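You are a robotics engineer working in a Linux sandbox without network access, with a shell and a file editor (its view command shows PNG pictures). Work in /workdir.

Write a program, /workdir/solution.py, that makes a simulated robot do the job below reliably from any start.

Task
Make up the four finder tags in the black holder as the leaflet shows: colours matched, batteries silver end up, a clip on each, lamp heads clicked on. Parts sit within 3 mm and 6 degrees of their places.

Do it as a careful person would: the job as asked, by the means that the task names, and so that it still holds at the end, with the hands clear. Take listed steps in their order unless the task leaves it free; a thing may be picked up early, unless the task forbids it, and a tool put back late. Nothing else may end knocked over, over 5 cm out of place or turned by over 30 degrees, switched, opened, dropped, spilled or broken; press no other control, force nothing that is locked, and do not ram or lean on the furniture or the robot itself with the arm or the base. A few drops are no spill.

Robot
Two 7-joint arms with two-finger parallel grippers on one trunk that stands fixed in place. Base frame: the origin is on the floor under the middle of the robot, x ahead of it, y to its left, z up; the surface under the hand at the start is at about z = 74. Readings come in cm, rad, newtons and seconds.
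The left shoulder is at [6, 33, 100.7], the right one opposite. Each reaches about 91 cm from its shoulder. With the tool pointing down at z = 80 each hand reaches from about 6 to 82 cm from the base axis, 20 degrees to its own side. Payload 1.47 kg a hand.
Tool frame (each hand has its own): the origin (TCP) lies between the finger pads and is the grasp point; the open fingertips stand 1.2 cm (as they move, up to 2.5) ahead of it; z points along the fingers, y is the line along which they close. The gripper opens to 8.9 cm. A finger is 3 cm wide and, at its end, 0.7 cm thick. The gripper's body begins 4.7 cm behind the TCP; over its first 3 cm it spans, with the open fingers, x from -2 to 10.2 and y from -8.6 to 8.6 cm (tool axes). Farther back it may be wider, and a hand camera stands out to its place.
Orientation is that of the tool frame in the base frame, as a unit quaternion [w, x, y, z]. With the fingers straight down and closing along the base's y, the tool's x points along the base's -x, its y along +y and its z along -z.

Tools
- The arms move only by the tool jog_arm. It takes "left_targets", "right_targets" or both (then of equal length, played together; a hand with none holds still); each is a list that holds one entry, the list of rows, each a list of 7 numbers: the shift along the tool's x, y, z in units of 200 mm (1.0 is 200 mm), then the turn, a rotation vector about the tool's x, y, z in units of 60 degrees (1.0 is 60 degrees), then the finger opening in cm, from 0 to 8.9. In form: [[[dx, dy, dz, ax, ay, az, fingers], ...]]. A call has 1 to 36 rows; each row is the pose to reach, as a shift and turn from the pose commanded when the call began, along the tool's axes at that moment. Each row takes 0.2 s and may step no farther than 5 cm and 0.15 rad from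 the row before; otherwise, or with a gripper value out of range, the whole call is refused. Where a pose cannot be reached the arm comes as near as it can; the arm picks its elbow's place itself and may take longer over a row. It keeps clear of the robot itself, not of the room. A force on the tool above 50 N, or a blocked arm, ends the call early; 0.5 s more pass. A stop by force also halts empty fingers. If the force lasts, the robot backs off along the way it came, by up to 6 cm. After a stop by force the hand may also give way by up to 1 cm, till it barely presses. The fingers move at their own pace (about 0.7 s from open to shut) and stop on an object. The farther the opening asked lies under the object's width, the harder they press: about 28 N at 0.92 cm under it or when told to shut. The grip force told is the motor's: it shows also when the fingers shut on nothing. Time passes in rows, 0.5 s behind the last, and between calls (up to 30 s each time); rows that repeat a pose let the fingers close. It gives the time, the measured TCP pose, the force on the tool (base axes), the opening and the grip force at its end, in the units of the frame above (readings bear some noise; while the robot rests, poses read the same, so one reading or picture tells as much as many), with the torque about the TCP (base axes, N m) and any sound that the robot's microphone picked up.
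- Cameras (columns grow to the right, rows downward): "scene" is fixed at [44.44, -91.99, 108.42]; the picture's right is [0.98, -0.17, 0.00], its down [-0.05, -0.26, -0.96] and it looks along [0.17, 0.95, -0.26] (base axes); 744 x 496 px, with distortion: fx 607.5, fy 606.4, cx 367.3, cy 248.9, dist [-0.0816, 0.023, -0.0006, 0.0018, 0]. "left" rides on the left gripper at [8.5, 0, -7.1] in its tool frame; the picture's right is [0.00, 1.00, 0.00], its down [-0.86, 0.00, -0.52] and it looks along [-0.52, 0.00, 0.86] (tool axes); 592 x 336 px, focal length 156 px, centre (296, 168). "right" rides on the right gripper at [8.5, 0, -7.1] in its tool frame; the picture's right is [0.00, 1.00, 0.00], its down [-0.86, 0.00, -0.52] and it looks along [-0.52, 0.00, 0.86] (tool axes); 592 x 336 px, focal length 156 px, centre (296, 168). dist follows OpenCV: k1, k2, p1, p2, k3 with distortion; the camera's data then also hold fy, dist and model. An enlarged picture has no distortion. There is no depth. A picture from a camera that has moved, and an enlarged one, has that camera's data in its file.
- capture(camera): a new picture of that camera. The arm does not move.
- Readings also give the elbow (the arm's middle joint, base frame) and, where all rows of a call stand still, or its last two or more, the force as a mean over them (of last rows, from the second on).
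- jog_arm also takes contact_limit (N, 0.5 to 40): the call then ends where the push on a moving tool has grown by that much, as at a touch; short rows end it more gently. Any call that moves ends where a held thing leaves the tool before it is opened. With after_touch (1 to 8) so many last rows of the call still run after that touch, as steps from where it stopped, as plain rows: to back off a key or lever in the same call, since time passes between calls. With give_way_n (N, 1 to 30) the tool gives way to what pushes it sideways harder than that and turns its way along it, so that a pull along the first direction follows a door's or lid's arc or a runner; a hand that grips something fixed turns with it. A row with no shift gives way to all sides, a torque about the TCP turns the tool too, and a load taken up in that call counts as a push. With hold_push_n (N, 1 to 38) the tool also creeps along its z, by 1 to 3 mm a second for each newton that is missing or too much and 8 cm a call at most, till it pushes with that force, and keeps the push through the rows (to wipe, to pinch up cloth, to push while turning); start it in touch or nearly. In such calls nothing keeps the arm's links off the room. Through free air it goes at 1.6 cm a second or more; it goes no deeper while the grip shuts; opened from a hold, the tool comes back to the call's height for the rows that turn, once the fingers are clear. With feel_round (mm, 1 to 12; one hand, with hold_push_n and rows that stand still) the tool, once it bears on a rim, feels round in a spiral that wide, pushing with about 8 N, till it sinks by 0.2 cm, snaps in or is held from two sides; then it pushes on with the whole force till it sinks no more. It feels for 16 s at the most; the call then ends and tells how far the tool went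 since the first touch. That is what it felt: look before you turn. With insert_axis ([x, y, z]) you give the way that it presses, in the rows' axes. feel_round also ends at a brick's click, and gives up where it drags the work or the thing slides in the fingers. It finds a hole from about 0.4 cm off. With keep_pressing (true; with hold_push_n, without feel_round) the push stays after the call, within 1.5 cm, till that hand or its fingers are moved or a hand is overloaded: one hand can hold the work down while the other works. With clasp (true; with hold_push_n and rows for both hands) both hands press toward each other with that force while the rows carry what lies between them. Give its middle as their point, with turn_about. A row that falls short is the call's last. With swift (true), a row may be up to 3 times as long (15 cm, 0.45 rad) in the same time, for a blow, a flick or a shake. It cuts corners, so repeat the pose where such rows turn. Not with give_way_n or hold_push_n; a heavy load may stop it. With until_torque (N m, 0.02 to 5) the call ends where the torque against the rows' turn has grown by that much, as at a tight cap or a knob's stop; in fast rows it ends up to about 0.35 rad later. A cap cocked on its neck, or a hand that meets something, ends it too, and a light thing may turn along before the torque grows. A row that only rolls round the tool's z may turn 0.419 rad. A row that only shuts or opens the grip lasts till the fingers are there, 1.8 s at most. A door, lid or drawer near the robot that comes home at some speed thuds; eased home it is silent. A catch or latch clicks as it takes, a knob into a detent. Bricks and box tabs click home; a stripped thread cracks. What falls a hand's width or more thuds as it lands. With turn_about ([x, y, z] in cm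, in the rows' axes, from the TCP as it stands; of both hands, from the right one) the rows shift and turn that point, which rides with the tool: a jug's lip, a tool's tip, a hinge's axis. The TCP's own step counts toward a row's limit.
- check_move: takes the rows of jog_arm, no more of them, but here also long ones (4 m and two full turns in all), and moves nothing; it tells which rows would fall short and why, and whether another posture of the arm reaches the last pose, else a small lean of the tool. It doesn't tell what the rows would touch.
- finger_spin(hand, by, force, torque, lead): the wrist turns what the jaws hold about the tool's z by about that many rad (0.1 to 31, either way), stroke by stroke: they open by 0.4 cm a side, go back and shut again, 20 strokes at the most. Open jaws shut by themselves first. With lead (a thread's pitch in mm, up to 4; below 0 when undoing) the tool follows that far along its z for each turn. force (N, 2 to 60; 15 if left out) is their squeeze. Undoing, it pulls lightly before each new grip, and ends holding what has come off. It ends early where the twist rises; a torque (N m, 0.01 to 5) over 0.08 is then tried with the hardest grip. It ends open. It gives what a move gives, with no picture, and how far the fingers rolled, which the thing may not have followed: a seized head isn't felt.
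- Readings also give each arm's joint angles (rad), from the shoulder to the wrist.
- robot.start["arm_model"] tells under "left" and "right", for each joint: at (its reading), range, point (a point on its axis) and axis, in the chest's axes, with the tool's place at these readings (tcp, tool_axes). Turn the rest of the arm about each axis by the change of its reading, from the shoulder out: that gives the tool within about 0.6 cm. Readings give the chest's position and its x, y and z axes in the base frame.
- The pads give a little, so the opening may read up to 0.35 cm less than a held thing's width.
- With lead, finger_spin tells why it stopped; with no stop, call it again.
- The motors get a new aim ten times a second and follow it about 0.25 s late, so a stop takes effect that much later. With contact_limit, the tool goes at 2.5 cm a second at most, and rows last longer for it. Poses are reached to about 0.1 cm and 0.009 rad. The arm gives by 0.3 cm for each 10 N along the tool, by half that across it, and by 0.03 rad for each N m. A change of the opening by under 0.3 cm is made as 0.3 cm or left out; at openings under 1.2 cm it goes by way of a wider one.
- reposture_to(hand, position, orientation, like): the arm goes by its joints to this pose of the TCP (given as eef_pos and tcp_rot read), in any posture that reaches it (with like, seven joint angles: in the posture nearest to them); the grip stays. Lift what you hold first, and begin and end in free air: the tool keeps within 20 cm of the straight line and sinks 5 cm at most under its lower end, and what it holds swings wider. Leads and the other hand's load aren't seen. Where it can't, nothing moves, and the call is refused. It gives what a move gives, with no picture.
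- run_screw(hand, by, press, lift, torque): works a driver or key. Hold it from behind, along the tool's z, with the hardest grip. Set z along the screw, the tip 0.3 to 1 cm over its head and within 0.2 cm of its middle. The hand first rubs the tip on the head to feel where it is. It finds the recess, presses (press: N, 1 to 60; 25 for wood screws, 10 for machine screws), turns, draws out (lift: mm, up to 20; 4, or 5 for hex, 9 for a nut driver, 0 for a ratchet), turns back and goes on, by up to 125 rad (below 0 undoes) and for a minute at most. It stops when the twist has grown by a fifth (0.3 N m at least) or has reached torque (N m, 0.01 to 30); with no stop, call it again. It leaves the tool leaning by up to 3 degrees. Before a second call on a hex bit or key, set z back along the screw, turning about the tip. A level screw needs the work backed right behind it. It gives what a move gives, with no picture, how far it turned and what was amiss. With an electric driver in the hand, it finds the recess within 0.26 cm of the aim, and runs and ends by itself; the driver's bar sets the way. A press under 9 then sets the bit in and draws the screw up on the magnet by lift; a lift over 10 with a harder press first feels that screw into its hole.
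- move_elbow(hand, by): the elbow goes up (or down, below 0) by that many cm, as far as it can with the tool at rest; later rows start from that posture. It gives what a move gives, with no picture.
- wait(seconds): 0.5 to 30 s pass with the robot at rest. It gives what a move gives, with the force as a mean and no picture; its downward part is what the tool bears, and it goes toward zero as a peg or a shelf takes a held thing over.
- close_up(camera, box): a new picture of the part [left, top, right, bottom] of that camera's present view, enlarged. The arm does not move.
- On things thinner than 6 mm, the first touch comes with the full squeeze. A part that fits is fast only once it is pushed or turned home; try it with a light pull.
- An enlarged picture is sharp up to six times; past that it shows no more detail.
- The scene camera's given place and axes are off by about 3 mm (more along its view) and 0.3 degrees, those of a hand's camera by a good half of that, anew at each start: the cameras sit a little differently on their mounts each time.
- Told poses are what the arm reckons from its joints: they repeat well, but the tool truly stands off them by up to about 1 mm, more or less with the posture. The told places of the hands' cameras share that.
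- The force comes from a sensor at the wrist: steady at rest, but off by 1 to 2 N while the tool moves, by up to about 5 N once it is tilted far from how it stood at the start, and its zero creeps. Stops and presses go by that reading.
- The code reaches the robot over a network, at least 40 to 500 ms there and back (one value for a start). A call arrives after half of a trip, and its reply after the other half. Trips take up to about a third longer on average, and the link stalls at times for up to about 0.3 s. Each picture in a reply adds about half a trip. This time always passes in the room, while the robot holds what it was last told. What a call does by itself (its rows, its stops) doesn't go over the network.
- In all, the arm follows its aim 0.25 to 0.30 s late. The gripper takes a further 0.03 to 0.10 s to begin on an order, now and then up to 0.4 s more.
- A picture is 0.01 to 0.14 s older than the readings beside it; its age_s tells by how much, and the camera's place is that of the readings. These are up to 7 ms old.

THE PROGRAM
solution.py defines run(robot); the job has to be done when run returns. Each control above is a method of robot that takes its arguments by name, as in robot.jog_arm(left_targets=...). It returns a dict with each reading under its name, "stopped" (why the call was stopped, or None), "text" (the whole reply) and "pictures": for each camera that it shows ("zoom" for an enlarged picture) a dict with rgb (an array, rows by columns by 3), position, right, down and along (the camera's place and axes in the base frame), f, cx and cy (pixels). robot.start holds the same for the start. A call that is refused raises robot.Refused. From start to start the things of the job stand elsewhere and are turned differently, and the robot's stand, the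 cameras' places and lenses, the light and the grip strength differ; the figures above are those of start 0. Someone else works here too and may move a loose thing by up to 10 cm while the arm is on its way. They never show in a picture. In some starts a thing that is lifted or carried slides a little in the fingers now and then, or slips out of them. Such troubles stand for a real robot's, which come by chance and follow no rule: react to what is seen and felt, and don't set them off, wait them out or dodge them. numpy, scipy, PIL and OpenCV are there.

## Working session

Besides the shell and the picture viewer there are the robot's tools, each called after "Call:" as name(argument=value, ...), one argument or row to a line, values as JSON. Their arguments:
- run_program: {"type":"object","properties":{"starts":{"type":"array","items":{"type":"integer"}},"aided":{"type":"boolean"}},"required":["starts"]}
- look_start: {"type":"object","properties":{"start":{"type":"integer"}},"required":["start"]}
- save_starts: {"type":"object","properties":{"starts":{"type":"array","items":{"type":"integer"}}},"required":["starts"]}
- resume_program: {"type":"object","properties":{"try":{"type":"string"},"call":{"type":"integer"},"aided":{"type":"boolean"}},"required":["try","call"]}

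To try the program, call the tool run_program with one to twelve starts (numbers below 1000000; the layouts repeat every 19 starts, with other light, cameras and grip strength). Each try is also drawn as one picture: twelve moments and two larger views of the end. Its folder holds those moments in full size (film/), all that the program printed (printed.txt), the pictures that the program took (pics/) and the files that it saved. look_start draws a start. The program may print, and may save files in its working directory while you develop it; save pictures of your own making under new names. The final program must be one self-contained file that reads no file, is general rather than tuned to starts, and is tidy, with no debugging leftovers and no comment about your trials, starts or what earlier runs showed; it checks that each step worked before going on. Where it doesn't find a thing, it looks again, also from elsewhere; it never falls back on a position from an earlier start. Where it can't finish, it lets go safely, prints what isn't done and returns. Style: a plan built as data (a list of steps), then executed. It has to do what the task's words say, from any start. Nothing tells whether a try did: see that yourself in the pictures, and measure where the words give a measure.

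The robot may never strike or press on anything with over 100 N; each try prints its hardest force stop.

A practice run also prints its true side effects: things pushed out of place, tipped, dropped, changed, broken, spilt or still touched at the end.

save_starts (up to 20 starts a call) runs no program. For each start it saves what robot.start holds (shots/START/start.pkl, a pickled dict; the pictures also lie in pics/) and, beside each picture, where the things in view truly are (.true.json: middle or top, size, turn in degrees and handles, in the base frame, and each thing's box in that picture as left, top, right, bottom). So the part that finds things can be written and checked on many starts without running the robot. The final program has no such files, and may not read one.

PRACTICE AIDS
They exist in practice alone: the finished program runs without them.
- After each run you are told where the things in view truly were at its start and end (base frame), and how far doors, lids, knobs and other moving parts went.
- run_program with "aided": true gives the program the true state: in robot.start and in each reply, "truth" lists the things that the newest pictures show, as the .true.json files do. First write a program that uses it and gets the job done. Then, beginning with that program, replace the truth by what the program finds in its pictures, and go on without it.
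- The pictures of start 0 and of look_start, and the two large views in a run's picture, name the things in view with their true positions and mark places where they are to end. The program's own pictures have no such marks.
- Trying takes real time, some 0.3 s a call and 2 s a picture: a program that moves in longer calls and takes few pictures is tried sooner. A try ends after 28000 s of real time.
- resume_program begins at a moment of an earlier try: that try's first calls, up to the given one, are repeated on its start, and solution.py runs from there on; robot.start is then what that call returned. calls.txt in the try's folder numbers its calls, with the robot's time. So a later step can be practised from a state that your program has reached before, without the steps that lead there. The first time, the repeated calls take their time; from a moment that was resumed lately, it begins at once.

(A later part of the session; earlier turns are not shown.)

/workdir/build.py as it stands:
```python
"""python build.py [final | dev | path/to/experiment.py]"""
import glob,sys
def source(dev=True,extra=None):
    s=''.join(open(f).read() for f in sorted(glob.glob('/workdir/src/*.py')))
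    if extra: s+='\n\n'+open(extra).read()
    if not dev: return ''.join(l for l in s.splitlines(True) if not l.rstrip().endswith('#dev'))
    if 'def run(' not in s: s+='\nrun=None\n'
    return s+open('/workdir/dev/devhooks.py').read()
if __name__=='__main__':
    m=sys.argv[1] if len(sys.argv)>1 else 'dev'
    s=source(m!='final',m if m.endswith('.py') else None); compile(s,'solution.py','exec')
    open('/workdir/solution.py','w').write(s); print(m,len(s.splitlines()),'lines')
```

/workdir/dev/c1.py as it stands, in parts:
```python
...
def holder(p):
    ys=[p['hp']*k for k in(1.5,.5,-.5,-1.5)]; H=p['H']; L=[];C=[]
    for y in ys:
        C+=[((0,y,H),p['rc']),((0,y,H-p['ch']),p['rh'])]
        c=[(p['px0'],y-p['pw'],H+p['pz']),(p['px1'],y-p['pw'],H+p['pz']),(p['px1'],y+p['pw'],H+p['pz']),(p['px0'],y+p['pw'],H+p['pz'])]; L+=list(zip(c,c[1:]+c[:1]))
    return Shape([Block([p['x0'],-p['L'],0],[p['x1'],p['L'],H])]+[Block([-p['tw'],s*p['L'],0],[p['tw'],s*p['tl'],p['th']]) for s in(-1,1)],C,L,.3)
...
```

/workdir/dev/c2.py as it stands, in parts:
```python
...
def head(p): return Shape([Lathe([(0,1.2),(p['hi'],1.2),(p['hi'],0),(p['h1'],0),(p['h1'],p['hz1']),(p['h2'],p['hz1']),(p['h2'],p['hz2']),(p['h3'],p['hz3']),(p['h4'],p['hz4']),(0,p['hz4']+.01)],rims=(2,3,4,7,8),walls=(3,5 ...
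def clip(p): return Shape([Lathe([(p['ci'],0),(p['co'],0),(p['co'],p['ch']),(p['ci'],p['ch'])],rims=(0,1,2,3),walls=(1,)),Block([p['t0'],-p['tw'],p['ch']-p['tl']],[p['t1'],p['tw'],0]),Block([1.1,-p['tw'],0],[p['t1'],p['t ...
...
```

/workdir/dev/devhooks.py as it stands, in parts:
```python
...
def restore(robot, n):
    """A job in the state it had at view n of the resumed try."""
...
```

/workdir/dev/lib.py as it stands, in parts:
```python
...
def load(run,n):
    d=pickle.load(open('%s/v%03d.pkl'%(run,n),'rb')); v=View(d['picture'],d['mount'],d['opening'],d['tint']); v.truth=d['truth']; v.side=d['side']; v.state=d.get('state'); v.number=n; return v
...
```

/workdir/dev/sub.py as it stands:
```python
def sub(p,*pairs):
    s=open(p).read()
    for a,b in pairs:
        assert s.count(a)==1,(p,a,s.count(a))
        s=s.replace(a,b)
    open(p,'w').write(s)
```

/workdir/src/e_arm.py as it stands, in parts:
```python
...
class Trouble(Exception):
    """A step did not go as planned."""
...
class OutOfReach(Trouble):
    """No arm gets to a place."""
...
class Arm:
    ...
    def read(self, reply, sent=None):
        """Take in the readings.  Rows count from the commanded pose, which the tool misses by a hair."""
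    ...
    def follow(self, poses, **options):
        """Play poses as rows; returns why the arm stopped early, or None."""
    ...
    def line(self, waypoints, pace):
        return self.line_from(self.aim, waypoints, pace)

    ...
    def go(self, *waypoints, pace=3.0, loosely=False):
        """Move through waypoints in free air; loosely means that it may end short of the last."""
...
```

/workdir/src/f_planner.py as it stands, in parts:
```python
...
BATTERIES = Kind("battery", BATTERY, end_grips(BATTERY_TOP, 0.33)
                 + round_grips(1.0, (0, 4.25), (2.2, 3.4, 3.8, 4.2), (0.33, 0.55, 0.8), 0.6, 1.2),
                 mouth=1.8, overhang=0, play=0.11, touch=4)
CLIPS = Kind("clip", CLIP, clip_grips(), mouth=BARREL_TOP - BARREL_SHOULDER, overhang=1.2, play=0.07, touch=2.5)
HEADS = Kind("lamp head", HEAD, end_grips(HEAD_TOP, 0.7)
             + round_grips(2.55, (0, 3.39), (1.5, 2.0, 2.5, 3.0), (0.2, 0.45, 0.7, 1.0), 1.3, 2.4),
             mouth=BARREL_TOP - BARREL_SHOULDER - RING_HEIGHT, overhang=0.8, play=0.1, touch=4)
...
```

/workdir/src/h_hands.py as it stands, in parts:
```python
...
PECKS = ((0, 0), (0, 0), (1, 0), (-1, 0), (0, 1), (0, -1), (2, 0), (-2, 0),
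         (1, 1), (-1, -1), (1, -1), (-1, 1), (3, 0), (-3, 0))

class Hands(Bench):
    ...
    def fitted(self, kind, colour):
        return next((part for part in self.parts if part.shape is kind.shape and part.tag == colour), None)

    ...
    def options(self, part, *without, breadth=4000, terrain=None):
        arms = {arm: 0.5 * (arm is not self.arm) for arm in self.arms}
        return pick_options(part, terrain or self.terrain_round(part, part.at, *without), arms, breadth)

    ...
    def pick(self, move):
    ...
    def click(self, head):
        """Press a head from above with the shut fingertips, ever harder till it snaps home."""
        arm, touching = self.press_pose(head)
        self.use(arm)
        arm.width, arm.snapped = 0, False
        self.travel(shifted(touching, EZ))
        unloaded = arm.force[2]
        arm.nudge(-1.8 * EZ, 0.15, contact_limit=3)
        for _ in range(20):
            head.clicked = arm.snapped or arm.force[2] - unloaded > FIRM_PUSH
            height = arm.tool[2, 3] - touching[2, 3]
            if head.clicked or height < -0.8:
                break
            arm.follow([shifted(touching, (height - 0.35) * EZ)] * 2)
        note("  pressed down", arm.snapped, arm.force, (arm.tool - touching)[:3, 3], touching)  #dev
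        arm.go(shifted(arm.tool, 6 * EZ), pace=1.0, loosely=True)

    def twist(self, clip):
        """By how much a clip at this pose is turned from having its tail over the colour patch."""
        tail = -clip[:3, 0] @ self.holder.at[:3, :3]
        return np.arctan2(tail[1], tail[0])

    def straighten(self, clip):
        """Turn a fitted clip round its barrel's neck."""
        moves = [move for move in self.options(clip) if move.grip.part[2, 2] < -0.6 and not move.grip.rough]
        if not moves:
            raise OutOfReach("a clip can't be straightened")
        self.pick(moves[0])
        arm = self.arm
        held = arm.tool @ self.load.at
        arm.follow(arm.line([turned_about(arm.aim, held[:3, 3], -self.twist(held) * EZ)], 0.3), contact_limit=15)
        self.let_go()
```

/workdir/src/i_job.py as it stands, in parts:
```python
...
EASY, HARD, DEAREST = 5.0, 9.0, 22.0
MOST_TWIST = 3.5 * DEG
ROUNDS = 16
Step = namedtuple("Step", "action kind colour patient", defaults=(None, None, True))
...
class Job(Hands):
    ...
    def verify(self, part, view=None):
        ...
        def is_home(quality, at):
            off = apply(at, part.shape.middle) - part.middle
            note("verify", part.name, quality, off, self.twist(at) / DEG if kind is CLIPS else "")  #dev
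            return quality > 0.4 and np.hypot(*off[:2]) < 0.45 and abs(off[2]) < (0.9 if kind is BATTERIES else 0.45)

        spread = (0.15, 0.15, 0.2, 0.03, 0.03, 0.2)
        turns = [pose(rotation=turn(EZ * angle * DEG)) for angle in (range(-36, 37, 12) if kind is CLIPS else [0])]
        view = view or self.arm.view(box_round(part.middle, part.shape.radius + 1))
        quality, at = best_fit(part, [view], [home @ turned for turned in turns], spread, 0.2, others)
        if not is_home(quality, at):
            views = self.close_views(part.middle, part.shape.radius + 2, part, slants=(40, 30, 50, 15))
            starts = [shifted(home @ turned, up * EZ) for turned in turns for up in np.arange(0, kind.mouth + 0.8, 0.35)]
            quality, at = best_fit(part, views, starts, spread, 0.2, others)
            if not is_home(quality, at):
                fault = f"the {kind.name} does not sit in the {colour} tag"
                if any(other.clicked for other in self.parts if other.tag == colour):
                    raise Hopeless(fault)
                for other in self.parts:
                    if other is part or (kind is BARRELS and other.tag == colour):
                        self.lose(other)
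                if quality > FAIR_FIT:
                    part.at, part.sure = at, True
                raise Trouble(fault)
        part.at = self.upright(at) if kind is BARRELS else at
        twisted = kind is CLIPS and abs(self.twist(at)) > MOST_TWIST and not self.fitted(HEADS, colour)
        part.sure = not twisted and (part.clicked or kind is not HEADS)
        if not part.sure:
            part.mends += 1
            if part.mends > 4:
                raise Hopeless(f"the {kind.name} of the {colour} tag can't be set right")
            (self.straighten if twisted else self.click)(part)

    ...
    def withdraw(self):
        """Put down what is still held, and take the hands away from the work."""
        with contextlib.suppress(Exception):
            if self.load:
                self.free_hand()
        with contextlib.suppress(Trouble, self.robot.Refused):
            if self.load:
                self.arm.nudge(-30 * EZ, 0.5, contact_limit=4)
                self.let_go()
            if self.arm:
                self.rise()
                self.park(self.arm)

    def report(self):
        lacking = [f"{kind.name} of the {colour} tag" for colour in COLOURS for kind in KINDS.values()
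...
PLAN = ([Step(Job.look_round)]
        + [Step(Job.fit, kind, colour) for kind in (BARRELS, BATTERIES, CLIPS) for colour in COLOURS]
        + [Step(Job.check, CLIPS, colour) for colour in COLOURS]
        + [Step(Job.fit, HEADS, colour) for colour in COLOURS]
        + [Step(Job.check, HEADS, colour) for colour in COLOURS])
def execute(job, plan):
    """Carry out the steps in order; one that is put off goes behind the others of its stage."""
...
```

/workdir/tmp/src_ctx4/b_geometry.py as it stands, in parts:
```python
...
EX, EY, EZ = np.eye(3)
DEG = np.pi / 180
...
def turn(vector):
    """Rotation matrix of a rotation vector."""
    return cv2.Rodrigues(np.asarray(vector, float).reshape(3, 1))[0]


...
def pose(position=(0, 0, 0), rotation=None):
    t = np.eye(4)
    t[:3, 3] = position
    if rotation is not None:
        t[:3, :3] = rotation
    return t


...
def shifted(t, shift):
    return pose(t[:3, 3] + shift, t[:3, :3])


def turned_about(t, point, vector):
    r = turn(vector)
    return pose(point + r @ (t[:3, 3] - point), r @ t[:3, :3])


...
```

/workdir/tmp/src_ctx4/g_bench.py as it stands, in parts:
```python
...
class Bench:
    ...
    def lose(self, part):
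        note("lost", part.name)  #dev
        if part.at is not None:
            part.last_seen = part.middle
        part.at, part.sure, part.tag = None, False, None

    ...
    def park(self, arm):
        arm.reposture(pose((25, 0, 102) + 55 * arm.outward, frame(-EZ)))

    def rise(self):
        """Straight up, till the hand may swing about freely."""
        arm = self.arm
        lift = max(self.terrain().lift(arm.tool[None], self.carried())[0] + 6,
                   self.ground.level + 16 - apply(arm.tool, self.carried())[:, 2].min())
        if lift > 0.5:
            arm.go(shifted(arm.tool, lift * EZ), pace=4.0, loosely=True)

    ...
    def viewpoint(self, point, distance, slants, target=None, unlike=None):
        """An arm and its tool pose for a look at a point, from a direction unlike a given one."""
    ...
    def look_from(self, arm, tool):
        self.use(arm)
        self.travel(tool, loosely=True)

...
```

```bash
cd /workdir; cat > tmp/p.py <<'E'
exec(open('dev/sub.py').read())
sub('src/h_hands.py',
("""         (1, 1), (-1, -1), (1, -1), (-1, 1), (3, 0), (-3, 0))""",
"""         (1, 1), (-1, -1), (1, -1), (-1, 1), (3, 0), (-3, 0), (2, 1), (-2, -1), (2, -1), (-2, 1), (0, 2), (0, -2))"""),
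("""        arm.go(shifted(arm.tool, 6 * EZ), pace=1.0, loosely=True)

    def twist""","""        arm.go(shifted(arm.tool, 6 * EZ), pace=1.0, loosely=True)
        if not head.clicked:
            self.lose(head)
            raise Trouble(f"the fingers did not meet the {head.name}")

    def twist"""),
('''        """Turn a fitted clip round its barrel's neck."""
        moves = [move for move in self.options(clip) if move.grip.part[2, 2] < -0.6 and not move.grip.rough]
        if not moves:
            raise OutOfReach("a clip can't be straightened")
        self.pick(moves[0])
        arm = self.arm
        held = arm.tool @ self.load.at
        arm.follow(arm.line([turned_about(arm.aim, held[:3, 3], -self.twist(held) * EZ)], 0.3), contact_limit=15)
''','''        """Turn a fitted clip round its barrel's neck, or the whole tag once its head is on."""
        part = self.fitted(HEADS, clip.tag) or clip
        moves = [move for move in self.options(part) if move.grip.part[2, 2] < -0.6 and not move.grip.rough]
        if not moves:
            raise OutOfReach("a clip can't be straightened")
        self.pick(moves[0])
        arm = self.arm
        held = arm.tool @ self.load.at
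        twist = self.twist(held if part is clip else clip.at)
        arm.follow(arm.line([turned_about(arm.aim, held[:3, 3], -twist * EZ)], 0.3), contact_limit=15)
'''))
sub('src/i_job.py',
("""MOST_TWIST = 3.5 * DEG
""","""MOST_TWIST = 3.5 * DEG
"""),
("""            return quality > 0.4 and np.hypot(*off[:2]) < 0.45 and abs(off[2]) < (0.9 if kind is BATTERIES else 0.45)
""","""            return quality > 0.42 and np.hypot(*off[:2]) < 0.45 and abs(off[2]) < (0.9 if kind is BATTERIES else 0.45)

        def is_twisted(at):
            return kind is CLIPS and abs(self.twist(at)) > MOST_TWIST * (1.3 if self.fitted(HEADS, colour) else 1)
"""),
("""        if not is_home(quality, at):
            views =""","""        if not is_home(quality, at) or is_twisted(at):
            views ="""),
("""        twisted = kind is CLIPS and abs(self.twist(at)) > MOST_TWIST and not self.fitted(HEADS, colour)
        part.sure = not twisted and (part.clicked or kind is not HEADS)
""","""        part.sure = part.clicked if kind is HEADS else not is_twisted(at)
"""),
("(self.straighten if twisted else self.click)(part)","(self.click if kind is HEADS else self.straighten)(part)"),
("""            if self.arm:
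                self.rise()
                self.park(self.arm)

    def report""","""            if self.arm:
                self.rise()
                self.look_from(*self.viewpoint(self.holder.middle, 38, (25, 12, 38)))

    def report"""))
E
python tmp/p.py; grep -n "clicked" src/*.py; cat dev/exp_peck.py | head -20; grep -n 'view 18[0-9]\|view 19[0-9]' -A1 runs/018_start48/log.txt | tail -30 | cut -c1-110
```

```text
src/c_things.py:122:        self.sure = self.doubted = self.clicked = False
src/h_hands.py:223:        part.clicked = kind is HEADS and arm.snapped
src/h_hands.py:284:            head.clicked = arm.snapped or arm.force[2] - unloaded > FIRM_PUSH
src/h_hands.py:286:            if head.clicked or height < -0.8:
src/h_hands.py:291:        if not head.clicked:
src/i_job.py:157:                if any(other.clicked for other in self.parts if other.tag == colour):
src/i_job.py:166:        part.sure = part.clicked if kind is HEADS else not is_twisted(at)
RESUME='011_start3'
def run(robot):
    job=restore(robot,85); arm=job.arm; part=job.load.part; base=job.fitted(BARRELS,'red'); rng=np.random.default_rng(0)
    tool=job.release_pose(CLIPS,'red')@inverse(job.load.at); start=shifted(tool,1.4*EZ+.3*EZ)
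    arm.go(start,pace=.4)
    def rel():
        view=arm.view(job.load_box()); K=job.things(base)
        f=fit([CLIP],[view],job.load.at,(.05,.05,.05,.02,.04,.03),.08,K,held=True); job.load=job.load._replace(at=f.at)
        ld=Thing('l',CLIP,at=view.tool@f.at)
        g=fit([BARREL],[view],base.at,(.15,.15,.03,.005,.005,.1),.1,K+[ld],pivot=apply(base.at,BARREL_TOP*EZ)); base.at=g.at
        return ld.at[:3,3]-apply(g.at,BARREL_TOP*EZ),g.support,ld.at[:2,2]/DEG
    for k in range(26):
        e,s,tilt=rel(); want=heading(rng.uniform(0,7))*rng.uniform(0,.16)
        arm.nudge((want-e)*(1,1,0)+(.25-e[2])*EZ); e,s,tilt=rel(); t0=arm.tool.copy(); F0,T0=arm.force,arm.torque
        st=arm.nudge(-.8*EZ,.1,contact_limit=2.5); d=arm.tool[:3,3]-t0[:3,3]; o=''
        if st:
            arm.nudge(-.08*EZ); arm.follow([arm.aim]*3); o='F '+fmt(arm.force-F0)+' T '+fmt(arm.torque-T0)+' dz %.2f'%(arm.tool[2,3]-t0[2,3])
        print('%.2f'%np.hypot(*e[:2]),np.round(e,2),'%.1f'%s,np.round(tilt,1),'d',np.round(d,2),o)
        arm.nudge((t0[2,3]-arm.tool[2,3])*EZ)
871-track blue lamp head 0.965 138.088 [-0.037 -0.014 0.105] 1.600
--
873:   view 182 f 507
874-load blue lamp head 0.808 138.819 [0.090 0.005 -0.052] [0.013 0.134 0.113] true-est(tool) [0.071 -0.038 -0
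--
879:   view 183 f 518
880-load blue lamp head 0.807 139.427 [-0.007 0.001 0.008] [-0.003 -0.020 -0.026] true-est(tool) [-0.034 0.024
881:   view 184 f 690
882-base blue barrel 0.792 71.511 [-0.023 0.055 0.032] [-0.081 0.086]
--
886:   view 185 f 484
887-load blue lamp head 0.814 137.322 [-0.003 -0.001 0.001] [0.001 -0.059 0.011] true-est(tool) [0.004 0.072 -
--
896:   view 186 f 569
897-verify blue lamp head 0.679 [0.063 -0.001 0.072] 
--
906:   view 187 f 648
907-verify blue lamp head 0.683 [-0.022 -0.036 -0.013] 
--
911:   view 188 f 523
912-verify clip 0.751 [-0.146 0.049 0.080] -1.241
--
917:   view 189 f 562
918-verify clip 0.760 [0.086 -0.011 -0.015] -0.555
--
923:   view 190 f 680
924-verify clip 0.686 [0.111 0.124 0.045] 0.645
--
927:   view 191 f 451
928-verify clip 0.839 [0.028 0.008 -0.079] 0.231
```

```bash
cd /workdir; cat > tmp/p.py <<'E'
exec(open('dev/sub.py').read())
sub('src/h_hands.py',
("""        if not head.clicked:
            self.lose(head)
            raise Trouble(f"the fingers did not meet the {head.name}")
""",""))
E
python tmp/p.py; sed -n '908,911p' runs/018_start48/log.txt | cut -c1-80
cat > dev/exp_twist.py <<'E'
RESUME='018_start48'
def run(robot):
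    job=restore(robot,188)
    for c,a in (('red',12),('green',-15)):
        clip=job.fitted(CLIPS,c); clip.at=clip.at@pose(rotation=turn(EZ*a*DEG)); job.straighten(clip)
    try: execute(job,PLAN[-4:])
    finally: job.withdraw(); job.report()
E
python build.py dev/exp_twist.py
```

```text
   #570 jog r 2  t 864.200 [62.0, -13.31, 94.32] w 0.000 g 22.800 F [0.6, 0.1, 0
   #571 rep r 0  t 866.800 [50.02, 5.5, 99.4] w 0.000 g 22.800 F [0.1, 0.1, 0.7]
   #572 jog r 5  t 868.600 [49.95, 5.53, 84.82] w 0.000 g 22.900 F [0.3, -0.1, 0
   view 188 f 523
dev/exp_twist.py 2319 lines
```

Call:
resume_program(
  try="runs/018_start48",
  call=573,
  aided=true,
)

```text
start 48: the program ran to its end; ended at 1001 s after 72 calls; force stops 0; side effects: none; picture: runs/019_start48/film.png
truly, at the start (base frame, cm): tag barrel middle [42.7, 25.4, 77.2], turned -136.0 degrees; battery middle [51.1, 18.3, 76.7], turned -90.0 degrees; parcel clip middle [59.7, -16.2, 75.2], turned -63.0 degrees; tag barrel middle [39.8, 6.6, 77.2], turned 121.0 degrees; battery middle [51.1, 13.1, 76.7], turned -90.0 degrees; parcel clip middle [40.0, -11.7, 74.4], turned -26.0 degrees; tag barrel middle [58.1, 19.4, 77.2], turned 155.0 degrees; battery middle [51.1, 7.9, 76.7], turned -90.0 degrees; parcel clip middle [41.7, -18.2, 74.4], turned 60.0 degrees; tag barrel middle [47.1, 11.4, 77.2], turned 132.0 degrees; battery middle [51.1, 2.7, 76.7], turned -90.0 degrees; parcel clip middle [61.3, -28.0, 74.4], turned 82.0 degrees; lamp head middle [42.6, -4.1, 75.3], turned 49.0 degrees; lamp head middle [49.9, -5.7, 75.3], turned -46.0 degrees; lamp head middle [34.7, -3.4, 75.3], turned -143.0 degrees; lamp head middle [68.7, -25.2, 75.3], turned -135.0 degrees
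truly, at the end (base frame, cm): tag barrel middle [62.1, 5.3, 77.8], turned -135.0 degrees; battery middle [62.1, -13.3, 79.6], turned -116.0 degrees; parcel clip middle [62.0, -13.2, 78.7], turned -90.0 degrees; tag barrel middle [62.1, -0.9, 77.8], turned 122.0 degrees; battery middle [62.2, -7.1, 79.6], turned -169.0 degrees; parcel clip middle [62.0, 5.4, 78.7], turned -90.0 degrees; tag barrel middle [62.1, -7.1, 77.8], turned 156.0 degrees; battery middle [62.1, 5.4, 79.6], turned -90.0 degrees; parcel clip middle [62.0, -0.8, 78.7], turned -90.0 degrees; tag barrel middle [62.1, -13.3, 77.8], turned 141.0 degrees; battery middle [62.2, -0.9, 79.6], turned -65.0 degrees; parcel clip middle [61.9, -7.1, 78.7], turned -90.0 degrees; lamp head middle [62.1, 5.3, 82.5], turned 151.0 degrees; lamp head middle [62.1, -0.9, 82.5], turned 166.0 degrees; lamp head middle [62.1, -7.1, 82.5], turned -145.0 degrees; lamp head middle [62.1, -13.3, 82.5], turned 165.0 degrees
All four tags are made up.
```

```bash
cd /workdir; grep -v '^   ' runs/019_start48/log.txt | cut -c1-120
```

```text
track red lamp head 0.885 125.605 [-0.019 0.002 -0.012] 0.193
track red lamp head 0.838 137.215 [0.019 0.017 -0.009] 0.147
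load red lamp head 0.680 128.620 [-0.063 -0.024 -0.056] [-0.046 0.535 -0.015] true-est(tool) [-0.102 0.070 0.006] tilt 1
track green lamp head 0.812 92.009 [-0.059 0.084 0.085] 1.238
track green lamp head 0.806 125.260 [0.084 -0.014 0.111] 1.562
load green lamp head 0.750 125.830 [-0.064 -0.025 -0.064] [-0.475 -0.234 -0.287] true-est(tool) [-0.087 0.078 -0.018] ti
verify clip 0.809 [-0.172 0.100 0.042] -12.465
verify clip 0.735 [-0.162 0.113 0.005] -12.469
track red lamp head 0.881 122.935 [0.040 -0.045 -0.019] 0.600
track red lamp head 0.834 134.796 [0.016 0.025 -0.017] 0.085
load red lamp head 0.729 127.419 [-0.124 0.006 -0.043] [-0.432 0.048 -0.132] true-est(tool) [-0.065 0.059 -0.015] tilt 0
verify clip 0.737 [-0.071 0.083 -0.081] 0.019
verify red lamp head 0.737 [-0.037 0.027 0.009] 
verify clip 0.754 [0.077 0.018 -0.043] -0.231
verify yellow lamp head 0.773 [0.006 -0.003 0.017] 
verify clip 0.812 [0.079 0.112 -0.008] 12.814
verify clip 0.780 [0.100 0.114 0.041] 13.015
track green lamp head 0.880 123.934 [0.096 -0.054 -0.025] 0.972
track green lamp head 0.889 135.921 [-0.015 0.008 -0.001] 0.204
load green lamp head 0.807 131.943 [-0.102 -0.008 -0.039] [-0.329 0.057 -0.102] true-est(tool) [-0.073 -0.041 0.001] til
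verify clip 0.708 [0.083 0.153 0.041] 1.200
verify green lamp head 0.785 [0.186 0.155 0.048] 
verify clip 0.840 [0.033 0.036 -0.073] 0.149
verify blue lamp head 0.752 [-0.004 0.000 -0.025] 
real seconds 822.345 cpu 38.855
```

View /workdir/runs/019_start48/film.png

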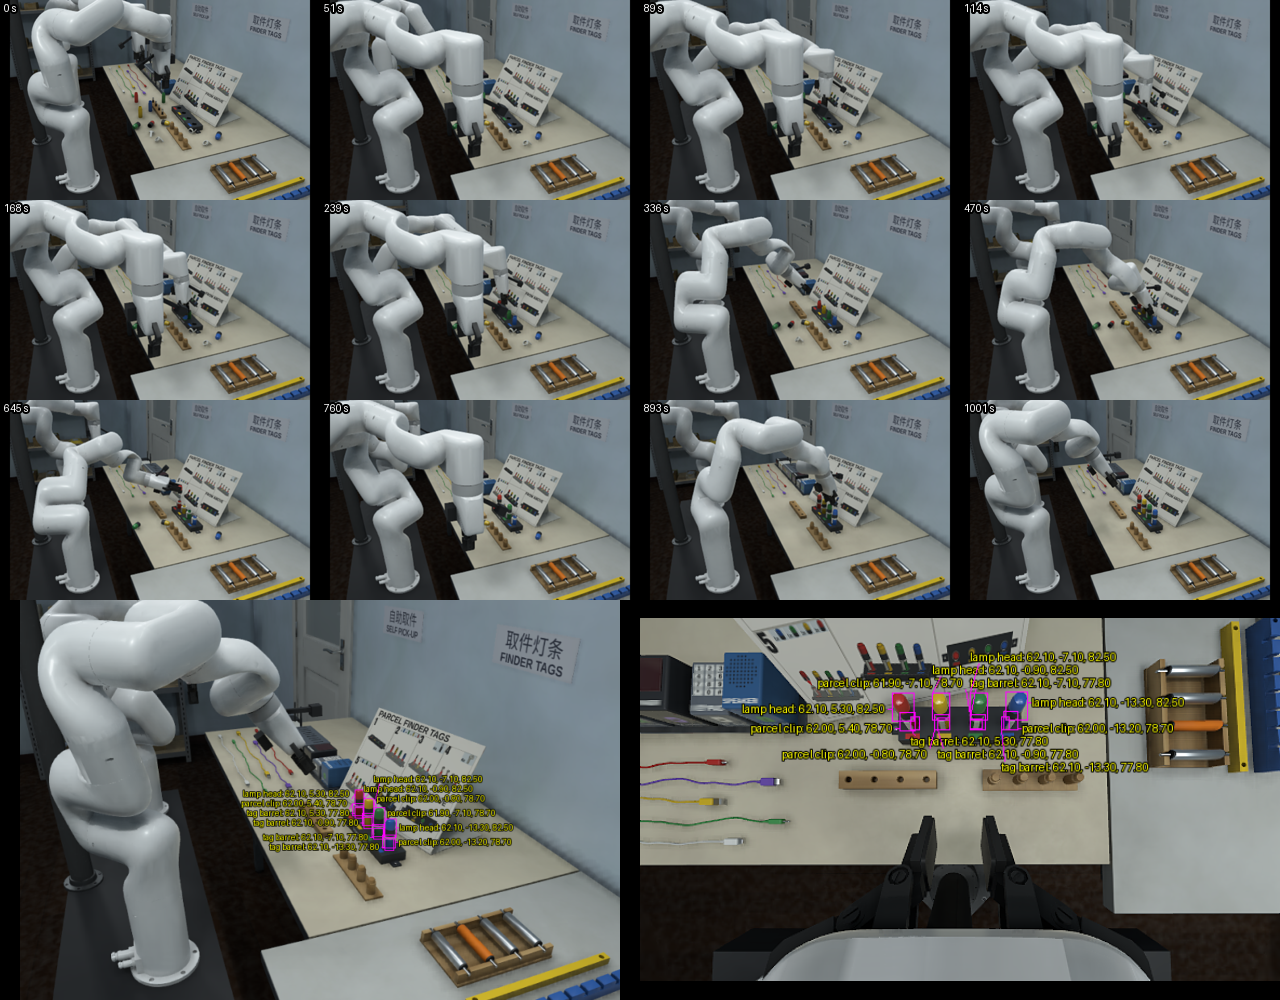

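```bash
cd /workdir; python build.py dev
```

```text
dev 2310 lines
```

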